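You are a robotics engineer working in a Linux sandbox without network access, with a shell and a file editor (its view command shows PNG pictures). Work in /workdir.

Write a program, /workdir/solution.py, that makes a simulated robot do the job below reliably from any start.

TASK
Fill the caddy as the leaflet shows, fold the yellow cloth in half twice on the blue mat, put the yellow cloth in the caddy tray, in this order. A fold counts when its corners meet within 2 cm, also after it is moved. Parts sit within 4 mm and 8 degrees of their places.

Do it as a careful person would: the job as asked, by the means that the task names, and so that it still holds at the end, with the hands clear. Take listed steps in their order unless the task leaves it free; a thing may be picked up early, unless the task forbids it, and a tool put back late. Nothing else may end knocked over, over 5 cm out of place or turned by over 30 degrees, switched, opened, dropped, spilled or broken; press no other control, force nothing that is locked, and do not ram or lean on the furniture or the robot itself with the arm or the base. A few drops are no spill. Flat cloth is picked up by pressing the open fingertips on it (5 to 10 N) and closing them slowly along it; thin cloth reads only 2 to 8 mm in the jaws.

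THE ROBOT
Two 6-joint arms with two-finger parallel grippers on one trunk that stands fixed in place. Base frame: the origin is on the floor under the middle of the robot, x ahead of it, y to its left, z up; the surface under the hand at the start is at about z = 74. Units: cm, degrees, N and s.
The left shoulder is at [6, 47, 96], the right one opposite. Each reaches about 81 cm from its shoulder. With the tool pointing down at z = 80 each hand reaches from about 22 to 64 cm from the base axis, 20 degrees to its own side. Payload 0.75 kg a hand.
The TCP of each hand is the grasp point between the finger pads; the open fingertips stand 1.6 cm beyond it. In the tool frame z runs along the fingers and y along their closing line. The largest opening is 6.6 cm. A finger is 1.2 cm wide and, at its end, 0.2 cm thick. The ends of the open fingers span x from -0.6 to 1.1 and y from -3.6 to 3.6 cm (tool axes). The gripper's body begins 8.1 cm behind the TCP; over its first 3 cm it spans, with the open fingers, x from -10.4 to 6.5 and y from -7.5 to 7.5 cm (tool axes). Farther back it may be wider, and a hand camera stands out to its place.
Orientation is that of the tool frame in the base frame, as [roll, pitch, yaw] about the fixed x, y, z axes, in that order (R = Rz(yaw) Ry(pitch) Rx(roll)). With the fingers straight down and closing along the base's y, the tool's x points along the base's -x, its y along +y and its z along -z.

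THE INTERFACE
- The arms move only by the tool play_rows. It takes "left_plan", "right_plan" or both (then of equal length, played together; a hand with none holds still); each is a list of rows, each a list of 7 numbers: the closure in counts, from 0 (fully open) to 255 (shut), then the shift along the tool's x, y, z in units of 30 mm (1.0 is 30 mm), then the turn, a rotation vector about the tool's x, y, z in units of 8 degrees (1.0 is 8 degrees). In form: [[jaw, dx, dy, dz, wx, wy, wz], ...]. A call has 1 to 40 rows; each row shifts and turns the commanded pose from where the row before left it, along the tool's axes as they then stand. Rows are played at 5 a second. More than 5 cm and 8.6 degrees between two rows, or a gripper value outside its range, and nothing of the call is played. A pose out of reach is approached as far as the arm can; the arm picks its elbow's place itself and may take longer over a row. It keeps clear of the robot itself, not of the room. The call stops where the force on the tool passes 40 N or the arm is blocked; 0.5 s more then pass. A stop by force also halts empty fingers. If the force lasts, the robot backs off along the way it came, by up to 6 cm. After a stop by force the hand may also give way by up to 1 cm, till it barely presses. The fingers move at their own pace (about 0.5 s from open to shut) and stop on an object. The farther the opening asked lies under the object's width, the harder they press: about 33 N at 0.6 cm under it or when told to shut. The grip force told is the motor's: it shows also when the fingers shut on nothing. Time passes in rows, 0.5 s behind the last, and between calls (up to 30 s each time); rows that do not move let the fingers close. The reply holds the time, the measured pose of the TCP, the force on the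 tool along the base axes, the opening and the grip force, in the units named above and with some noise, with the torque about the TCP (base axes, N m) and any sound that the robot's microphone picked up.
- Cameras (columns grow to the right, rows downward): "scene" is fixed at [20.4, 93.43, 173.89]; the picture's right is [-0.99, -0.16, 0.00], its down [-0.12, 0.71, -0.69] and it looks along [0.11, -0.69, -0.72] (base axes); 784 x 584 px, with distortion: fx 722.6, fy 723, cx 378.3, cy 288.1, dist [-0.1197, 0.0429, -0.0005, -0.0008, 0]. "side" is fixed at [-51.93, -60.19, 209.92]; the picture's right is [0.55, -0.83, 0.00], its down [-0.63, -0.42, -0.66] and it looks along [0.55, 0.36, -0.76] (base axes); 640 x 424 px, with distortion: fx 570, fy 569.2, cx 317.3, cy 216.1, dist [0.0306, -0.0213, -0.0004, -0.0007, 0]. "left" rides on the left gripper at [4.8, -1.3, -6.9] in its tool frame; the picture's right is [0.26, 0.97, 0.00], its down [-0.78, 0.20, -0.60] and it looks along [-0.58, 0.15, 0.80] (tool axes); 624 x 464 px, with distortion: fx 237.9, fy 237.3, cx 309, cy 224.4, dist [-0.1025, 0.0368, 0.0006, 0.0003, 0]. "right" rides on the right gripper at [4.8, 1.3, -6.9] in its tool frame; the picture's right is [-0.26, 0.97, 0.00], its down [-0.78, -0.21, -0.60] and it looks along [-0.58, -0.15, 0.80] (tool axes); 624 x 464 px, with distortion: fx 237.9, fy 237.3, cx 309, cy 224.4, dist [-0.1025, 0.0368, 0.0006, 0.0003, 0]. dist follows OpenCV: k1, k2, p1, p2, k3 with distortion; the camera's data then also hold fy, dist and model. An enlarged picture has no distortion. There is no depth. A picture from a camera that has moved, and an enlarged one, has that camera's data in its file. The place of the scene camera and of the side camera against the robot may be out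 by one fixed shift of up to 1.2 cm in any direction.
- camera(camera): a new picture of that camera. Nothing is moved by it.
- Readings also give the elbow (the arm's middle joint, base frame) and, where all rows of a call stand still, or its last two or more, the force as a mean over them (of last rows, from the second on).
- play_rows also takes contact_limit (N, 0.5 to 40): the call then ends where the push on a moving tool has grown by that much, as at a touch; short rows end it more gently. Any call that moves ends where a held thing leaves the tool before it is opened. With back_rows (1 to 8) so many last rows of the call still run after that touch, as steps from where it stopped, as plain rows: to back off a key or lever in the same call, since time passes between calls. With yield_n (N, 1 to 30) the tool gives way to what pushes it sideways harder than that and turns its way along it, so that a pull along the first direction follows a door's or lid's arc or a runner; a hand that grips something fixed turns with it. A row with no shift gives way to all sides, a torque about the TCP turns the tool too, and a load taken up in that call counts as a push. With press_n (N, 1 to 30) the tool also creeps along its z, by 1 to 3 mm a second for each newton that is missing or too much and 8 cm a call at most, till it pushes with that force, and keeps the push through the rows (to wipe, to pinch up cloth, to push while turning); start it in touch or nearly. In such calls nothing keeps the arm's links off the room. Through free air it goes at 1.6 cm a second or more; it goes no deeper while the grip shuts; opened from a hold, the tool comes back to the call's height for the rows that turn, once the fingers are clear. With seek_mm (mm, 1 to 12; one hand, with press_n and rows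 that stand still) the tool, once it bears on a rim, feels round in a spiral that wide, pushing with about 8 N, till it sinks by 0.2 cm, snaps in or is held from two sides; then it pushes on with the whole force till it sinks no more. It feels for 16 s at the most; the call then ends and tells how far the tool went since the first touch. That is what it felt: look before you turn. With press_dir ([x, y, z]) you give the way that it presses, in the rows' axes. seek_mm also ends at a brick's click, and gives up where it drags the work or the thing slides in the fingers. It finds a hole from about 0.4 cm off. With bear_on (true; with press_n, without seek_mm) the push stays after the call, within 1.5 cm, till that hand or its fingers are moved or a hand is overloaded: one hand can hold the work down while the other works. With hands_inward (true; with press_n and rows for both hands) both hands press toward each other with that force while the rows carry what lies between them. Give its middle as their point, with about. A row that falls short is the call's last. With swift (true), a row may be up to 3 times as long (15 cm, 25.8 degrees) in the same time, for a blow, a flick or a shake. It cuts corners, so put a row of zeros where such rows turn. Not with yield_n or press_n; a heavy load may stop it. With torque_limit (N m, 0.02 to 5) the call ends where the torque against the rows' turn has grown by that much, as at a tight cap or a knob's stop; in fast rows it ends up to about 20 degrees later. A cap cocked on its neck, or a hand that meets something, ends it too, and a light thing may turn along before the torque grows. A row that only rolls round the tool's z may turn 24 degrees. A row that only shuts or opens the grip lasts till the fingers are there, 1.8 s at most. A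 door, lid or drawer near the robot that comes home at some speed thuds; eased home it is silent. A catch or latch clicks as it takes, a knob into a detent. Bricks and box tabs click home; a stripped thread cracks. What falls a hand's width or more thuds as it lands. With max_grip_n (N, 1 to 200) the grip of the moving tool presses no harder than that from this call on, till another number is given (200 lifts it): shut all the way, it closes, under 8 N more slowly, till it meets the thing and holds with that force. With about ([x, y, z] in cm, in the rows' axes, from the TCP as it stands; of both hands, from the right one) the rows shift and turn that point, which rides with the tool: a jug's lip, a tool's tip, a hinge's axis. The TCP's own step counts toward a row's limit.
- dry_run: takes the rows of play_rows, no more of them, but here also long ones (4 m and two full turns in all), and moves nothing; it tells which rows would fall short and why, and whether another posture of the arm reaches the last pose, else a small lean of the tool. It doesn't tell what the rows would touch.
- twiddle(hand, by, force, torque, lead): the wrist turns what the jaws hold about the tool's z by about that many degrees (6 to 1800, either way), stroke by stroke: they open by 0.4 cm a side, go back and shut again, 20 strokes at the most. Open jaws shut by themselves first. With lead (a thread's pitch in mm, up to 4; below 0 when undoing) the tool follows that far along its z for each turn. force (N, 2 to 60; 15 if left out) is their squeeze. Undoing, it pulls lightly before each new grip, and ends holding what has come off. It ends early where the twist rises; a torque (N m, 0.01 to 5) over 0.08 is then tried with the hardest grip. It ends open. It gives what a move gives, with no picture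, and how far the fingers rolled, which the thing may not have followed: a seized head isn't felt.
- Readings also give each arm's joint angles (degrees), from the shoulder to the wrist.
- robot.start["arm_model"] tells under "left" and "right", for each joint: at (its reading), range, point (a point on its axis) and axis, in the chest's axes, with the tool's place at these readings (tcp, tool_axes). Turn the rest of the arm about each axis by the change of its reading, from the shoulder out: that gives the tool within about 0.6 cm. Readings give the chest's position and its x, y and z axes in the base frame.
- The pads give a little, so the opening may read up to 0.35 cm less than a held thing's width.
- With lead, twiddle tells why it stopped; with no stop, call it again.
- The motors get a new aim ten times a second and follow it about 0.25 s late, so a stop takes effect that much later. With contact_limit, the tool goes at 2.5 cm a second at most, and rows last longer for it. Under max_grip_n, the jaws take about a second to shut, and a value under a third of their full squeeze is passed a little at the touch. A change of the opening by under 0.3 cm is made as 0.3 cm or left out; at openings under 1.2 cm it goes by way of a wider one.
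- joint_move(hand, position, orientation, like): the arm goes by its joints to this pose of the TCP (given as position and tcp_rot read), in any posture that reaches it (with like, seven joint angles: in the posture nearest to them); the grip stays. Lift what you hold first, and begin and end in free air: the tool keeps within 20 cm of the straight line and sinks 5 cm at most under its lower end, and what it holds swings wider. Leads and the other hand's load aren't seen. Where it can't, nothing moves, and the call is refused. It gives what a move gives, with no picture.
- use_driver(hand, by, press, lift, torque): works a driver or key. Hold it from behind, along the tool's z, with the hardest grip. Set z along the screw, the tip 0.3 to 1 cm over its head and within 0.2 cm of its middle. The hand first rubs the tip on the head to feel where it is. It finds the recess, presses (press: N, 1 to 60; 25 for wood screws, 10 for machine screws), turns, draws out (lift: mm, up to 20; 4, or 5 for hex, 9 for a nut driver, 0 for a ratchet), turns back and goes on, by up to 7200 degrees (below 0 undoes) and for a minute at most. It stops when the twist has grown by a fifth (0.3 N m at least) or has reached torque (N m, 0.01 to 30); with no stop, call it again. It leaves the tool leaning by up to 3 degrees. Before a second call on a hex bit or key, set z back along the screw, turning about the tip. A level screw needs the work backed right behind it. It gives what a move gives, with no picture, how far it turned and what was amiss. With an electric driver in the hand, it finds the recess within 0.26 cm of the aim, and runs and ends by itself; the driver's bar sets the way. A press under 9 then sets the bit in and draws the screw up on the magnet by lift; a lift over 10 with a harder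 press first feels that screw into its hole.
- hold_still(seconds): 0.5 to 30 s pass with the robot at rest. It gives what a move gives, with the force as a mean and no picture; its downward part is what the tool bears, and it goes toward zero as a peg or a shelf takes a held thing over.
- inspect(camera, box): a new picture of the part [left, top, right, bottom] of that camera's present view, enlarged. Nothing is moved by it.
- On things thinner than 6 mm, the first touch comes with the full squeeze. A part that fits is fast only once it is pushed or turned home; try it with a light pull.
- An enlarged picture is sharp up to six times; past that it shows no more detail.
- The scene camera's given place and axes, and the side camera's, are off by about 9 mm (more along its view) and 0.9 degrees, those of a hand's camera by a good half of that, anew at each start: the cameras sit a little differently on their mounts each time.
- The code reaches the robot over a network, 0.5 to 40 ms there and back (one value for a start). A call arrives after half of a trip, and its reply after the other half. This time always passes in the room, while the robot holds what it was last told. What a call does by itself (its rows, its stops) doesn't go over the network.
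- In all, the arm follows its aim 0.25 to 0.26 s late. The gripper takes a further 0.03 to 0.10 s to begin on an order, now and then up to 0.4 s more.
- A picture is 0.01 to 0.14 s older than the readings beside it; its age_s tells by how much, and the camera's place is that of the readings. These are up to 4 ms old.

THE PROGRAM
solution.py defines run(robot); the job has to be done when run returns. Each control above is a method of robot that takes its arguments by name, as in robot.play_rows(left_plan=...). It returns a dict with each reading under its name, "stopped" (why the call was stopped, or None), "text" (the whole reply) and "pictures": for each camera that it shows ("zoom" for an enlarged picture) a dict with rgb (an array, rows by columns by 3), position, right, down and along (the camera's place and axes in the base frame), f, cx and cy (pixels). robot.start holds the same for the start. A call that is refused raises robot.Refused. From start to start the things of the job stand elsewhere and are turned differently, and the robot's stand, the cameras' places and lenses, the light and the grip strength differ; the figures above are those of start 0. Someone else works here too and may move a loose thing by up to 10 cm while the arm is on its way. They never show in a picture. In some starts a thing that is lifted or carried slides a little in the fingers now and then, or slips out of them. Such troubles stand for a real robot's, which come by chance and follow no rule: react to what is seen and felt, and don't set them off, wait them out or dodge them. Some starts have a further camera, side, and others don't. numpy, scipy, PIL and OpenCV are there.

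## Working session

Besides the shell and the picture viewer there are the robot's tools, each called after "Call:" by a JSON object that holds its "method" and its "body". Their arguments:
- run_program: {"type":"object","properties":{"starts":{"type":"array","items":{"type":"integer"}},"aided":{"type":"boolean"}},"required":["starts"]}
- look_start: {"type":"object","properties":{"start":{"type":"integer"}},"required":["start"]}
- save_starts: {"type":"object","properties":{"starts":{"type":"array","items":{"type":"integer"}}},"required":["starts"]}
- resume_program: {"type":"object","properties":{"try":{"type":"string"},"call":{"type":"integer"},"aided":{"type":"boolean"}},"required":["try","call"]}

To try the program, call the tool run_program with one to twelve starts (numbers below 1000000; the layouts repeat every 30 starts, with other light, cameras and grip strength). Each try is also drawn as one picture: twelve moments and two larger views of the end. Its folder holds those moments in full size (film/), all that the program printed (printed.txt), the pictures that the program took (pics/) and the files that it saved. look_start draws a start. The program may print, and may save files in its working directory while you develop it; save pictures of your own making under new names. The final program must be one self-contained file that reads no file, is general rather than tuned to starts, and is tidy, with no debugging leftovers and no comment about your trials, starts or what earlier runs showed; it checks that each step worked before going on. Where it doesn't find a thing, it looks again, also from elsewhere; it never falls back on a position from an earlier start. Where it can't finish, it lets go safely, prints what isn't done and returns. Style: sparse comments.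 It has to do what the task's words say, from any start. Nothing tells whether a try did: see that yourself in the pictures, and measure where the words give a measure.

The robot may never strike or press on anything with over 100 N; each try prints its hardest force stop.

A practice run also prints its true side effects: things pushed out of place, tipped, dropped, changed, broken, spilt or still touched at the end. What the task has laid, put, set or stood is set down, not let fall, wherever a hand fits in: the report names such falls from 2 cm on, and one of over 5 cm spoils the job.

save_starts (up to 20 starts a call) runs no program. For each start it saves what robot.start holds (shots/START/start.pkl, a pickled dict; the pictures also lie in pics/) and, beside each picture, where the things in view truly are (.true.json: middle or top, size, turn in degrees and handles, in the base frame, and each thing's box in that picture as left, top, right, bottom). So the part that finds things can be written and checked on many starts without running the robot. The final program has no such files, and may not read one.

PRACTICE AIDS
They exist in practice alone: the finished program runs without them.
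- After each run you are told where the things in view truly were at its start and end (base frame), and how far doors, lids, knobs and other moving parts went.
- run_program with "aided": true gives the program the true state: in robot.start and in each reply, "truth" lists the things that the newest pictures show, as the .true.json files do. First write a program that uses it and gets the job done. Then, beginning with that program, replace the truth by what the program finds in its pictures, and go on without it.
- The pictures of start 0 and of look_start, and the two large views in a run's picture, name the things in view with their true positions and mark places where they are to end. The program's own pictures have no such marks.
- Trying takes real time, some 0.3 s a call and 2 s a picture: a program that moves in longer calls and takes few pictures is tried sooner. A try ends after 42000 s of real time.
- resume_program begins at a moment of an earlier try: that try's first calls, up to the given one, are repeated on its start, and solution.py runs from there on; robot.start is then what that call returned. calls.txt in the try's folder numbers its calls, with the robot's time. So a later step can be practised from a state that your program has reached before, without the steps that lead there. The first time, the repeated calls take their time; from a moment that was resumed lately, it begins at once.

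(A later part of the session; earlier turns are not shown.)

```bash
cd /workdir; ls; wc src/*; cat dev/mk.sh
```

```text
__pycache__
dev
pics
runs
shots
solution.py
src
start0
view
  327  1606 13453 src/p1_core.py
  114   617  5011 src/p2_view.py
  271  1462 12689 src/p3_survey.py
  119   877  6772 src/p4_items.py
   78   467  3690 src/p4b_table.py
  255  1675 14142 src/p5_caddy.py
  238  1411 11292 src/p6_cloth.py
  538  3630 31009 src/p7_fold.py
 1940 11745 98058 total
#!/bin/sh
# dev/mk.sh experiment.py : solution.py = sources (without the final run) + hook + experiment
cd /workdir; cat $(ls src/p*.py | grep -v p9_) dev/hook.py "$@" > solution.py; python3 -m py_compile solution.py
```

```bash
cd /workdir; cat src/p7_fold.py
```

```text
# ---------------------------------------------------------------- folding

def round_edge(stops):
    """Stops (distance, elevation) from the front edge of the robot's own stand, as x from it and z over the mat."""
    return [(0, STAND_TOP - MAT_TOP) + distance * heading(180 - elevation) for distance, elevation in stops]


def bending(hang):
    """Distances and elevations from an edge that bend a cloth over it this far below the grip."""
    free = np.hypot(hang + 3, 9), 90 + bearing(np.array([hang + 3, 9]))
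    return [free, *[(hang, elevation) for elevation in (90, 65, 40, 20, 40, 65, 90)], free]


class Folding:
    """The bench is where both hands can spread the cloth: x runs away from its near right corner, y to the left."""

    def __init__(self, table):
        self.table, self.left, self.right = table, table.left, table.right
        left, right = self.left, self.right
        self.bench = self.choose_place(
            (CLOTH, CLOTH), [(right, (0, 0), 67), (right, (15, -12), 63), (right, (21, 0), 77),
                             (left, (25, 16), 70), (left, (9, 15), 58)], [(-11, 0), (-10, CLOTH)])
        self.yaw = self.bench[2]
        self.ahead, self.across = heading(self.yaw), heading(self.yaw + 90)
        most = int(bearing(left.outward(self.at(2, 12)))) + 36
        self.quarter = self.choose_place((CLOTH / 2, CLOTH / 2), [(right, (13, 2), 72)], [(-10.5, 0)], (most - 15, most))
        self.splays = {left: -60, right: np.interp(norm(self.quarter[:2] - right.shoulder[:2]), (52, 68), (38, 60))}
        self.tried = []

    def choose_place(self, size, reaches, overhangs, yaws=(-15, 22)):
        """Where a cloth of this size had best have its near right corner.

        Reaches are points that an arm must get to, each with its greatest distance from the shoulder.
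        Overhangs are points that must stay in front of the robot's stand.
        """
        mat, caddy, options = self.table.mat, self.table.caddy, []
        spots = grid(mat[:2] - np.divide(size, 2), 22, 1.0).reshape(-1, 1, 2)
        for yaw in range(*yaws, 3):
            def at(points):
                return spots + placed(np.array([0, 0, yaw]), points)

            rim = at(np.linspace(CORNERS, np.roll(CORNERS, 1, 0), 4, endpoint=False).reshape(-1, 2) * size / CLOTH)
            off_mat = outside(mat, MAT_SIZE, rim)
            beyond = np.hstack([norm(at([point]) - arm.shoulder[:2]) - most for arm, point, most in reaches])
            lacking = np.hstack([beyond, 24 - norm(rim - self.left.shoulder[:2]), STAND_FRONT - at(overhangs)[..., 0],
                                 2 - outside(caddy, CADDY_SIZE, rim), 4 - outside(caddy, CADDY_SIZE, spots),
                                 -MAT_SIZE[1] / 2 - local(mat, rim)[..., 1]])
            cost = (20 * np.maximum(lacking, 0).sum(-1) + 0.4 * np.maximum(off_mat + 2, 0).sum(-1)
                    + 0.12 * (np.maximum(beyond + 8, 0) ** 2).sum(-1))
            options.append((cost.min(), *spots[cost.argmin(), 0], yaw))
        return np.array(min(options)[1:])

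    def at(self, x, y, z=0):
        return placed(self.bench, [x, y, MAT_TOP + z])

    def clear(self, arm, tool, room=2, hand=hand_points(2.5)):
        """The pose, raised until the hand is clear of what stands on the table."""
        options = (shifted(tool, z=z) for z in range(16))
        return next((t for t in options if self.table.room(arm, t, hand) > room), tool)

    def stand_by(self):
        arm, rest = self.right, pose((32, -28), 97, 40)
        if norm(arm.pose[:3] - rest[:3]) > 4:
            arm.move(raised(arm.pose, CLEAR - 4), raised(shifted(arm.pose, -6 * arm.outward(arm.pose)), CLEAR))
            arm.swing(rest)

    def peer(self, arm, point, distance, turn=0):
        """Look at the point from as nearly straight above as the arm can."""
        ahead = arm.outward(point)
        point = point[:2] - 0.1 * distance * heading(bearing(ahead) + turn)
        stances = [facing(at_height(point, TABLE), distance, bearing(ahead) + turn, tilt * ahead)
                   for tilt in range(-10, 61, 5)]
        stance = next((s for s in stances if arm.reaches(s, 58)), within_reach(arm, stances[4]))
        arm.opening = arm.OPEN
        sweep({arm: [raised(arm.pose, min(stance[2], CLEAR)), self.clear(arm, stance)]}, 4)
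        return look(arm)

    def find_cloth(self, near, distance=44):
        self.stand_by()
        views, patch = [], None
        for turn, elsewhere in ((0, (14, 14)), (50, (14, -10)), (-50, (14, 38)), (0, None)):
            views.append(self.peer(self.left, near, distance, turn))
            try:
                patch = Patch(views, near)
            except Trouble:
                near = elsewhere and self.at(*elsewhere)
                continue
            if patch.bare.mean() > 0.97:
                break
            near = (patch.middle + patch.rim[~patch.bare].mean(0)) / 2
        if patch is None:
            raise Trouble("the cloth was not found")
        return patch

    def pinches(self, arm, point, ridges, count=1):
        """The best poses with both fingertips on the point, closing about square to a ridge, with their cost."""
        options = [((turn / 10) ** 2 + (tilt / 40) ** 2 + (heading(ridge) @ arm.outward(point) < -0.3), ridge + turn, tilt)
                   for ridge in ridges for turn in range(-40, 41, 8) for tilt in range(-44, 49, 4)]
        for room in (1, -0.3) if abs(outside(self.table.caddy, CADDY_SIZE, point)) > 2.2 else ():
            found = []
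            for cost, yaw, tilt in sorted(options):
                tool = tilted(at_height(point, MAT_TOP), yaw, tilt)
                if (len(found) < count and arm.stretch(tool) < 60 and arm.reaches(tool, 57.5 + abs(tilt) / 18)
                        and min(self.table.room(arm, shifted(tool, z=z), hand_points(5)) for z in (0, 6)) > room):
                    found.append((cost, tool))
            if found:
                return found
        raise Trouble(f"the {arm.name} hand does not reach the cloth")

    def pinch_pair(self, aims):
        """For each arm's point and ridge, a pose that leaves room for the other hand."""
        right, left = self.right, self.left
        rights, lefts = (self.pinches(arm, *aims[arm], 60) for arm in (right, left))
        trees = [KDTree(hand_cloud(right, tool)) for _, tool in rights]
        clouds = [np.concatenate([hand_cloud(left, shifted(tool, z=z)) for z in (0, 4, 8)]) for _, tool in lefts]
        for _, i, j in sorted((a[0] + b[0], i, j) for i, a in enumerate(rights) for j, b in enumerate(lefts)):
            if trees[i].query(clouds[j], distance_upper_bound=2.5)[0].min() > 2.5:
                return {right: rights[i][1], left: lefts[j][1]}
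        raise Trouble("there is no room for both hands")

    def reaching(self, arm, point, spin, tilt):
        """The pose with the fingertips on the point and about this tilt, or None."""
        tools = (tilted(at_height(point, MAT_TOP), spin, t) for t in sorted(range(5, 49, 2), key=lambda t: abs(t - tilt)))
        return next((t for t in tools if arm.reaches(t, 59.5) and self.table.room(arm, t, hand_points(4.5)) > 0.3), None)

    def approach(self, tools):
        """Bring the hands over these poses, the left one first."""
        left, right = self.left, self.right
        if left in tools:
            sweep({left: [raised(left.pose, TABLE + 8), shifted(tools[left], z=7)]}, 4, wait=0)
        else:
            park(left)
        if right in tools:
            right.swing(shifted(tools[right], -8 * right.outward(tools[right]), 13))
            sweep({right: [shifted(tools[right], z=7)]}, wait=0)

    def carry(self, span, *stops, step=4.5, leans=(15, 15), over=None):
        """Move both hands, this far apart, through stops (x, z) over the bench or another place."""
        left, right = self.left, self.right
        over = np.r_[self.at(0, min((CLOTH - span) / 2, 3))[:2], self.yaw] if over is None else over
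        paths = {right: [], left: []}
        for (x, z), place in zip(stops, np.broadcast_to(over, (len(stops), 3))):
            across = heading(place[2] + 90)
            tool = self.clear(right, dangling(right, placed(place, [x, 0, MAT_TOP + z]), place[2] + 90, leans[0] * across), 1)
            paths[right].append(tool)
            paths[left].append(dangling(left, backed(shifted(tool, span * across), -TIP)[:3], place[2] - 90, -leans[1] * across))
        sweep(paths, step)

    def over_stand(self, span, *stops, **options):
        self.carry(span, *round_edge(stops), over=np.array([STAND_FRONT, -span / 2, 0]), **options)

    def straighten(self, span, hang, **options):
        """A hanging edge keeps the curl of lying and would tuck under. Bending it over an edge takes that out."""
        self.over_stand(span, *bending(hang), **options)

    def put_down(self):
        """Lay whatever the hands hold on the mat and draw them back."""
        holders = [arm for arm in (self.right, self.left) if arm.opening == 0]
        if self.right not in holders:
            self.stand_by()
        elif self.left not in holders:
            park(self.left)
        span = min(norm(fingertips(self.left) - fingertips(self.right)) - 1, 24) if len(holders) == 2 else 12
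        if holders:
            high = max(fingertips(arm)[2] for arm in holders) - MAT_TOP
            stops = (18, max(high, 16)), (28, max(high - 8, 16)), (24, min(high, 25)), (12, 11), (1, 3)
            try:
                sweep({arm: [self.clear(arm, dangling(arm, self.at(x, 3 + span * (arm is self.left), z),
                                                      self.yaw - 60 * arm.side)) for x, z in stops]
                       for arm in holders}, 4.5)
            finally:
                release(*holders)
            self.stand_by()

    def take_rim(self, patch):
        """The left hand pinches the cloth where it sticks out farthest."""
        left, rim = self.left, patch.rim[::3]
        cost = (sum(norm(rim - spot) < 4 for spot in self.tried[-2:]) + ~patch.bare[::3] - norm(rim - patch.middle) / 50
                + 3 * (outside(self.table.caddy, CADDY_SIZE, rim) < 6) + 3 * (norm(rim - left.shoulder[:2]) > 66)
                + 3 * (rim[:, 0] < STAND_FRONT + 10) + 2 * (outside(self.table.mat, MAT_SIZE, rim) > 3))
        spot = rim[cost.argmin()]
        self.tried.append(spot)
        inward = patch.inward(spot)
        tool = self.pinches(left, spot + 3.5 * inward, bearing(inward) + np.arange(0, 360, 90))[0][1]
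        sweep({left: [shifted(tool, z=12)]}, 4, wait=0)
        pinch({left: tool}, (3.5, 4.5, 6))

    def find_tip(self, holder, taker, near, way, back, heights):
        views = []
        for turn, z in zip((18, -18, 0), heights):
            around = way - turn * taker.side
            aim = around + 8 * taker.side
            tool = pose(near[:2] - back * heading(around), z + 0.17 * back, aim, 80 * heading(aim))
            taker.swing(self.clear(taker, tool))
            views.append(look(taker))
        return lowest_corner(views, fingertips(holder))

    def take_tip(self, holder, taker):
        """One hand lets the cloth hang and the other takes its lowest corner. Gives the length between them."""
        def aloft(arm, y):
            point = np.array([38.0, y * arm.side, 126.0])
            return dangling(arm, point, bearing(arm.outward(point)))

        if taker.opening == 0:
            sweep({holder: [aloft(holder, 7)], taker: [aloft(taker, 7)]}, 4, wait=0)
            taker.jaws(taker.OPEN)
            sweep({taker: [aloft(taker, 24)]}, 4, wait=0)
        else:
            sweep({holder: [dangling(holder, fingertips(holder) + [0, 0, 28], holder.pose[5]), aloft(holder, 7)]},
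                  4, wait=0)
        top = backed(aloft(holder, 7), -TIP)[:3]
        way = bearing(taker.outward(top)) - 42 * taker.side
        taker.opening = taker.OPEN
        tip = self.find_tip(holder, taker, top, way, 21, (95, 92, 89))
        mark('length', None, length=norm(tip - top))  # dev
        turn = wrap(way + 180 - bearing(tip - top))
        turn -= np.clip(turn, -40, 40)
        goal = top + [0, 0, 95 - tip[2]]
        if goal[2] < 110:
            raise Trouble("the cloth hangs in a bundle")
        sweep({holder: [dangling(holder, goal, holder.pose[5] + turn)]}, wait=2)
        grasp = self.find_tip(holder, taker, goal + rot([0, 0, turn]) @ (tip - top), way, 13, (94.5, 93, 91))
        mark('tip', None, tip=grasp)  # dev
        if not 88 < grasp[2] < goal[2] - 13 or not taker.reaches(level(grasp, way), 60):
            raise Trouble("the hanging corner is out of reach")
        sweep({taker: [level(grasp, way, 7), level(grasp, way, -0.5)]}, 2)
        taker.settle(level(grasp, way, -0.5), 0.4, 2, height=0.3)
        taker.jaws(0, rows=4)
        mark('caught', taker, gap=10 * taker.gap)  # dev
        return norm(fingertips(holder) - grasp)

    def take_diagonal(self):
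        """Pass the cloth from hand to hand until they hold opposite corners."""
        holder, taker = self.left, self.right
        for count in range(5):
            length = self.take_tip(holder, taker)
            if count and length > 1.12 * CLOTH:
                return length
            holder, taker = taker, holder
        raise Trouble("the cloth does not hang open")

    def lay_triangle(self, span):
        """Draw the two free corners open over an edge, and lay them down one on the other."""
        self.over_stand(span - 6, (30, 120))
        self.over_stand(span, (19, 115), (17, 60), (28, 12))
        mark('combed')  # dev
        self.over_stand(span, (33, 60), (31, 100))
        self.carry(span, (27, 26), (20, 20), (4, 5), (1, 3), over=np.r_[self.at(0, 2)[:2], self.yaw])
        release(self.left)

    def open_triangle(self):
        """The left hand takes only the upper of the two corners and turns it up like a page."""
        left, anchor = self.left, fingertips(self.right)
        patch = Patch([self.peer(left, self.at(15, 19), 36)], self.at(14, 14))
        apex = patch.rim[patch.rim @ self.ahead > (patch.rim @ self.ahead).max() - 4]
        spot = apex.mean(0) - P['apex'] * self.ahead
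        mark('trail', left, spot=spot, wide=np.ptp(apex @ self.across), far=norm(spot - anchor[:2]))  # dev
        if np.ptp(apex @ self.across) > 16 or norm(spot - anchor[:2]) < CLOTH - 11:
            raise Trouble("no corner trails behind")
        tool = self.pinches(left, spot, [self.yaw + P['ridge']])[0][1]
        sweep({left: [shifted(tool, z=12)]}, 4, wait=0)
        pinch({left: tool}, (2.8, 3.1, 3.4, 3.8, 4.2))
        edge = fingertips(left) - anchor
        sweep({left: [dangling(left, anchor + rot(at_height(-angle * self.across, 0)) @ edge, tool[5])
                      for angle in (30, 60, 90)]})
        mark('paged', left)  # dev

    def spread(self, hang):
        """Hang the cloth from both hands and draw it away over the mat, so that its free corners lie near."""
        span = min(norm(fingertips(self.left) - fingertips(self.right)) - 1, CLOTH - 5.5)
< truncated lines 273-289 >
...self.approach(tools)
        pinch(tools, (P['open'], 5))
        self.spread(CLOTH - P['hem'] - 1.8)

    def smooth(self, corner, tip, diagonal):
        """One fingertip holds the cloth while the other strokes it out, from its tip to the corner's place."""
        way, options = unit(unit(corner - tip) + diagonal), []
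        spot = corner - max(2.2 * norm(corner - tip) + 1.4, P['iron']) * way
        for arm in (self.left, self.right):
            with suppress(Trouble):
                cost, tool = self.pinches(arm, spot + 3.3 * way, bearing(way) + np.array([90, -90]))[0]
                options.append((cost + 3 * (arm is self.right), arm, tool))
        if options:
            _, arm, tool = min(options, key=first)
            side = np.sign(pose_frame(tool)[:2, 1] @ way)
            way = side * unit(pose_frame(tool)[:2, 1])
            tools = {arm: shifted(tool, -2.6 * way)}
            self.approach(tools)
            touch(tools, 1.3, 4)
            press({arm: rocking(arm, slope(arm) - 3 * side) + stroke(arm, 2.6 * way, arm.OPEN, 6)
                   + rocking(arm, 4.5 * side)}, 4)
            arm.move(shifted(arm.pose, z=4))

    def smooth_corners(self):
        """Stroke out the near corners for as long as that helps. Gives the cloth and how far each half is from flat."""
        before, near = np.array([5.5, 0, 0, 5.5]), self.at(11, 14)[:2]
        while True:
            patch = self.find_cloth(near)
            place = patch.square(patch.outline(self.yaw))
            corners = placed(place, CORNERS)
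            tips = patch.nearest(corners)
            lacks = norm(corners - tips)
            off = np.abs(outside(np.r_[corners.mean(0), place[2]], CLOTH, patch.rim))
            front = np.append(off[local(place, patch.rim)[:, 0] < CREASE + 3], 0)
            mark('seen', None, lacks=lacks, off=[*np.percentile(front, (50, 98)), np.percentile(off, 98)], place=place, area=patch.area / 8.7)  # dev
            worst = np.argmax(lacks * (lacks < before - 0.3))
            if not P['lack'] < lacks[worst] < before[worst] - 0.3 or np.median(front) > 0.5:
                return patch, max(*lacks[[0, 3]], np.percentile(front, 98)), max(*lacks, np.percentile(off, 98))
            before[worst], near = lacks[worst], placed(place, [12, 14])
            self.smooth(corners[worst], tips[worst], unit(corners[worst] - corners.mean(0)))

    def pass_crease(self, place, outline):
        """The left hand pinches the middle line's right end and passes it on. Gives the cloth's new place."""
        left, right = self.left, self.right
        way, across = place[2] + 90, heading(place[2] + 90)
        spot = placed(place, [CREASE, 5.5])
        options = ((shift, tilted(at_height(spot - (2.6 + shift) * across, MAT_TOP + 3.7), way, tilt))
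                   for shift in range(12) for tilt in range(40, 61, 5))
        shift, grip = next(((s, t) for s, t in options if right.reaches(t, 59)), (None, None))
        tools = {left: self.reaching(left, spot, way - 180, 6)}
        if grip is None or tools[left] is None:
            raise Trouble("the hands do not reach the cloth")
        self.approach(tools)
        pinch(tools, [4.5])
        offer = tilted(at_height(spot - shift * across, MAT_TOP + 5), way - 180, 35)
        sweep({left: [shifted(tools[left], z=5), offer]}, 1.5)
        grip[:3] += left.pose[:3] - offer[:3]
        right.opening = 5
        right.swing(shifted(grip, -9 * across, 10))
        sweep({right: [shifted(grip, -3 * across, 4), grip]}, 1.5)
        right.settle(grip, 0.25, 3, height=0.3)
        right.jaws(0, rows=4)
        mark('passed', right, gap=[10 * right.gap, 10 * left.gap], shift=shift, tilt=norm(grip[3:5]))  # dev
        check_hold(right)
        left.jaws(2.5)
        sweep({left: [backed(left.pose, 8)], right: [self.clear(right, shifted(grip, z=-2), 0.8)]}, 2)
        near = placed(place, [CREASE - 2, CLOTH - 8 - shift])
        patch = Patch([self.peer(left, near, 34)], near)
        moved = np.mean([patch.farthest(heading(way + turn)) for turn in (-45, 45)] - outline.tips[2:], 0)
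        mark('edge', None, moved=moved)  # dev
        return place + [*moved, 0]

    def first_fold(self, patch):
        """Lift the cloth by both ends of its middle line, so that its halves hang together, and lay them on the mat."""
        arms = right, left = self.right, self.left
        outline = patch.outline(self.yaw)
        place = patch.square(outline)
        tools = {right: self.reaching(right, placed(place, [P['crease'], 2.7]), place[2] + 90, 45)}
        if tools[right] is None:
            tools, place = {}, self.pass_crease(place, outline)
        tools[left] = self.reaching(left, placed(place, [P['crease'], CLOTH - 3]), place[2] - 90, 9)
        if tools[left] is None:
            raise Trouble("the left hand does not reach the cloth")
        self.approach(tools)
        pinch(tools, [4.5])
        sweep({arm: [shifted(arm.pose, z=MAT_TOP + 15 - fingertips(arm)[2])] for arm in arms}, 2)
        span, leans = CLOTH - 5.9, [norm(arm.pose[3:5]) for arm in arms]
        mark('hung1', None, span=norm(fingertips(left) - fingertips(right)), leans=leans)  # dev
        self.straighten(span, 7.5, leans=leans)
        self.carry(span, (-8, 16), (-5, 13), (1, 10), (8, 4.5), (12, 2), (15, 1.5), step=3, leans=leans)
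        check_hold(left, right)
        mark('lay1', None)  # dev
        return span, leans

    def overhang(self, span, leans):
        """Draw the strip onto the robot's stand until its right end sticks out. Gives its outline."""
        left, right = self.left, self.right
        sweep({arm: [reachable(arm, shifted(arm.pose, z=z)) for z in (6, 16)] for arm in (right, left)}, 2)
        self.carry(span, (9, 20), (0, 16.5), leans=leans, over=np.array([STAND_FRONT, 8, 0]))
        turns = np.array([(-2.5, 7, 15, 6), (-4, 5, 30, 4.5), (-4, 2, 45, 3.5), (-3, -1, 60, 3), (-1.3, -3.5, 75, 2.7), (P['over'] - 2.7, -6, 90, 2)])
        self.carry(span, *[(0, STAND_TOP - MAT_TOP + z) for z in turns[:, 3]], step=2.5, leans=leans,
                   over=turns[:, :3] + [STAND_FRONT, 0, 0])
        check_hold(left, right)
        release(left, right)
        self.stand_by()
        near = np.array([STAND_FRONT - 9, 1])
        outline = Patch([self.peer(left, near - [0, 3], 50)], near, STAND_TOP + 0.4, ["dark"]).outline(0)
        mark('strip', None, sides=outline.sides, lack=norm(outline.tips - outline.corners), corners=outline.corners[1:3].ravel())  # dev
        return outline

    def take_end(self, outline):
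        """Take both corners that stick out over the stand by their faces. Gives the distance between the hands."""
        paths = {}
        for arm, corner in zip((self.right, self.left), outline.corners[1:3]):
            arm.opening, paths[arm] = arm.OPEN, []
            for x, z, low in ((6, 6, 0.5), (5, -4, 1), (0.7, -4, 1), (1.1, -2, 1), (1.6, -0.3, 0.8), (1.6, 0.6, 0), (P['edge'], 0.6, 0)):
                tool = flat_hold([STAND_FRONT + x, corner[1] - P['grip'] * arm.side, STAND_TOP + z], 0, 180 + 18 * low,
                                 (1 - low) * self.splays[arm] - low * 35 * arm.side)
                tool[:3] += arm.OPEN / 2 * pose_frame(tool)[:3, 1]
                paths[arm].append(self.clear(arm, tool, 0.4, HAND_BODY))
            arm.swing(paths[arm][0])
        sweep({arm: path[1:3] for arm, path in paths.items()}, 2)
        mark('under', self.left)  # dev
        sweep({arm: path[3:] for arm, path in paths.items()}, 0.8)
        mark('before', self.left)  # dev
        for arm in paths:
            arm.settle(paths[arm][-1], 0.25, 2, height=0.4)
            step, rows = (0, -arm.opening / 48, 0, 0, 0, 0), []
            for arm.opening in np.linspace(arm.opening, 0, 9)[1:]:
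                rows.append(arm.row(step))
            arm.play(rows + [arm.row()] * 2)
        mark('shut', self.left, gap=[10 * arm.gap for arm in paths])  # dev
        check_hold(*paths)
        return norm(fingertips(self.left) - fingertips(self.right))

    def carry_end(self, place, width, stops, step=2.5):
        """Move the strip's end through stops (x, z, pitch) along its open edge."""
        paths = {self.right: [], self.left: []}
        for x, z, pitch in stops:
            point = placed(place, [x, -P['aside'] - width, MAT_TOP + z])
            for arm, path in paths.items():
                path.append(self.clear(arm, reachable(arm, flat_hold(point, place[2], max(pitch, 32 * (arm is self.right)), self.splays[arm])), 0.5))
                point = backed(shifted(path[-1], (width + 0.3) * heading(place[2] + 90)), -TIP)[:3]
        sweep(paths, step)
        check_hold(*paths)

    def second_fold(self, width):
        """Hang the strip by its end, lay half of it on the mat and bring the held corners down on the free ones."""
        left, right, hang = self.left, self.right, CLOTH - 1.9
        edge = np.array([STAND_FRONT, 8, 0])
        self.carry_end(edge, width, [(0, 12, 170), (0, 19, 145), (8, 21, 135), (14, 24, 125), (14, 33, 100)], 3)
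        mark('up', left)  # dev
        place = np.r_[placed(self.quarter, [0, CLOTH / 2]), self.quarter[2]]
        back = -min(6, place[0] - STAND_FRONT - 5)
        self.carry_end(place, width, [(back, hang + 3, 90)], 4)
        mark('hung2', None)  # dev
        self.carry_end(place, width, [(back + 1, hang, 90), (back + 5, hang - P['excess'], 95), (6, hang - P['excess'] - 0.5, 100),
                                      (11, hang - 8, 105), (14, 15, 100), (12, 13.5, 75), (9.5, 11.5, 58)], 2)
        corner = Patch([look(right)], place).corner(heading(place[2] + 135), place[:2], 8)
        turn = wrap(bearing(corner.inward) + 45 - place[2])
        mark('laid', None, corner=corner.point, off=local(place, corner.point), blunt=corner.blunt, turn=turn)  # dev
        if corner.blunt > P['blunt']:
            raise Trouble("the strip's free end does not lie flat")
        target = np.r_[corner.point, place[2] + 0.7 * np.clip(turn, -20, 20)]
        self.carry_end(target, width, [(8, 11, 50), (4.5, 7.5, 30)], 2)
        mark('over', left)  # dev
        self.carry_end(target, width, [(P['short'], 4, 10), (P['short'], 1.5, 0)], 2)
        mark('down', left)  # dev
        left.opening = right.opening = 1.5
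        sweep({arm: [arm.pose] * 2 for arm in (left, right)})
        sweep({arm: [shifted(arm.pose, -2.5 * unit(arm.pose[3:5]), z) for z in (1, 9)] for arm in (left, right)}, 1.5)
        self.stand_by()
        return self.find_square(np.r_[placed(target, [7, -7]), target[2]])

    def find_square(self, near):
        outline = Patch([self.peer(self.left, near, 26)], near, MAT_TOP + 0.5).outline(near[2])
        mark('square', None, sides=outline.sides, lack=norm(outline.tips - outline.corners), yaw=outline.yaw)  # dev
        if np.abs(outline.sides - CLOTH / 2).max() > P['square']:
            raise Trouble("the second fold is not even")
        return np.r_[outline.corners.mean(0), outline.yaw]

    def slide(self, square, way):
        """The left hand's open fingertips push the folded cloth over the mat."""
        left = self.left
        tools = {left: self.pinches(left, square[:2], [bearing(left.outward(square))])[0][1]}
        self.approach(tools)
        touch(tools, left.OPEN, 3)
        press({left: stroke(left, way, left.OPEN, 8)}, 3)
        left.move(shifted(left.pose, z=5))
        return self.find_square(square + [*way, 0])

    def store(self, square):
        """Pinch the folded cloth at its closed corner and draw it low over the wall, so that it trails into the tray."""
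        right, caddy = self.right, self.table.caddy
        tray, inset = placed(caddy, [0, TRAY_ROW]), np.array([CLOTH / 4 - P['deep'], P['along']])
        if norm(placed(square, inset) - right.shoulder[:2]) > 70:
            square = self.slide(square, (68 - norm(placed(square, inset) - right.shoulder[:2])) * right.outward(square))
        spot = placed(square, inset)
        tools = {right: self.pinches(right, spot, [square[2] + 180 + P['lead']])[0][1]}
        self.approach(tools)
        pinch(tools, (P['wide'], 6.6))
        way = tray + 7 * heading(bearing(tray - spot) - 8) - spot
        askew, stops = wrap(bearing(way) - square[2] - P['lead']), []
        for share, z in ((0, P['lift'] - 1), (0.12, P['lift']), (0.3, P['lift']), (0.5, P['lift'] - 1), (0.7, 2.8), (0.85, 2.1), (1, 1.2)):
            trailing = 2 * np.degrees(np.arctan(np.tan(np.radians(askew / 2)) * np.exp(-share * norm(way) / 12)))
            stops.append(self.clear(right, dangling(right, at_height(spot + share * way, TABLE + z),
                                                    tools[right][5] + askew - trailing, (1 - share) * tools[right][3:5]), 0.5))
        sweep({right: stops}, 1.5)
        check_hold(right)
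        release(right)
        patch = Patch([self.peer(right, tray, 26)], tray, FLOOR + 0.7)
        over = outside(np.r_[tray, caddy[2]], TRAY_SIZE, patch.rim).max()
        mark('stored', None, over=over, area=patch.area, blunt=patch.corner(-way).blunt)  # dev
        if over > 0.5 or not 0.2 < patch.area / CLOTH ** 2 < 0.28:
            raise Trouble("the cloth does not lie folded in the tray")
        self.stand_by()

    def take_back(self):
        """Lift the cloth out of the tray and lay it on the mat."""
        right, tray = self.right, placed(self.table.caddy, [0, TRAY_ROW])
        park(self.left)
        patch = Patch([self.peer(right, tray, 26)], tray, FLOOR + 0.7)
        spot = placed(self.table.caddy, np.clip(local(self.table.caddy, patch.middle) - 4, (-6, -8), (6, 0)))
        tool = shifted(self.pinches(right, spot, [bearing(right.outward(spot))])[0][1], z=0.7)
        sweep({right: [shifted(tool, z=10)]}, 4, wait=0)
        pinch({right: tool}, (3.4, 4.5, 6))
        sweep({right: [dangling(right, at_height(placed(self.table.caddy, [u, -7]), TABLE + z), tool[5])
                       for u, z in ((-7, 12), (-14, 22))]})

    def lay_flat(self):
        """Open the cloth and turn it over until each of its halves has lain flat on the near side."""
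        self.take_rim(self.find_cloth(self.at(13, 14)[:2]))
        self.lay_triangle(self.take_diagonal() - 1)
        self.open_triangle()
        self.spread(CLOTH - 3.3)
        before = np.inf
        for count in range(6):
            patch, near, whole = self.smooth_corners()
            mark('smoothed', None, near=near, whole=whole, area=patch.area / 8.7)  # dev
            if min(max(near, before), whole) < P['flat'] + 0.1 * count:
                return patch
            outline, before = patch.outline(self.yaw), near
            if patch.area < 0.55 * CLOTH ** 2 or norm(outline.tips[0] - outline.tips[3]) < 18:
                break
            self.turn_over(outline)
        raise Trouble("the cloth does not lie flat")

    def fold_and_store(self):
        strip = self.overhang(*self.first_fold(self.lay_flat()))
        self.store(self.second_fold(self.take_end(strip)))
```

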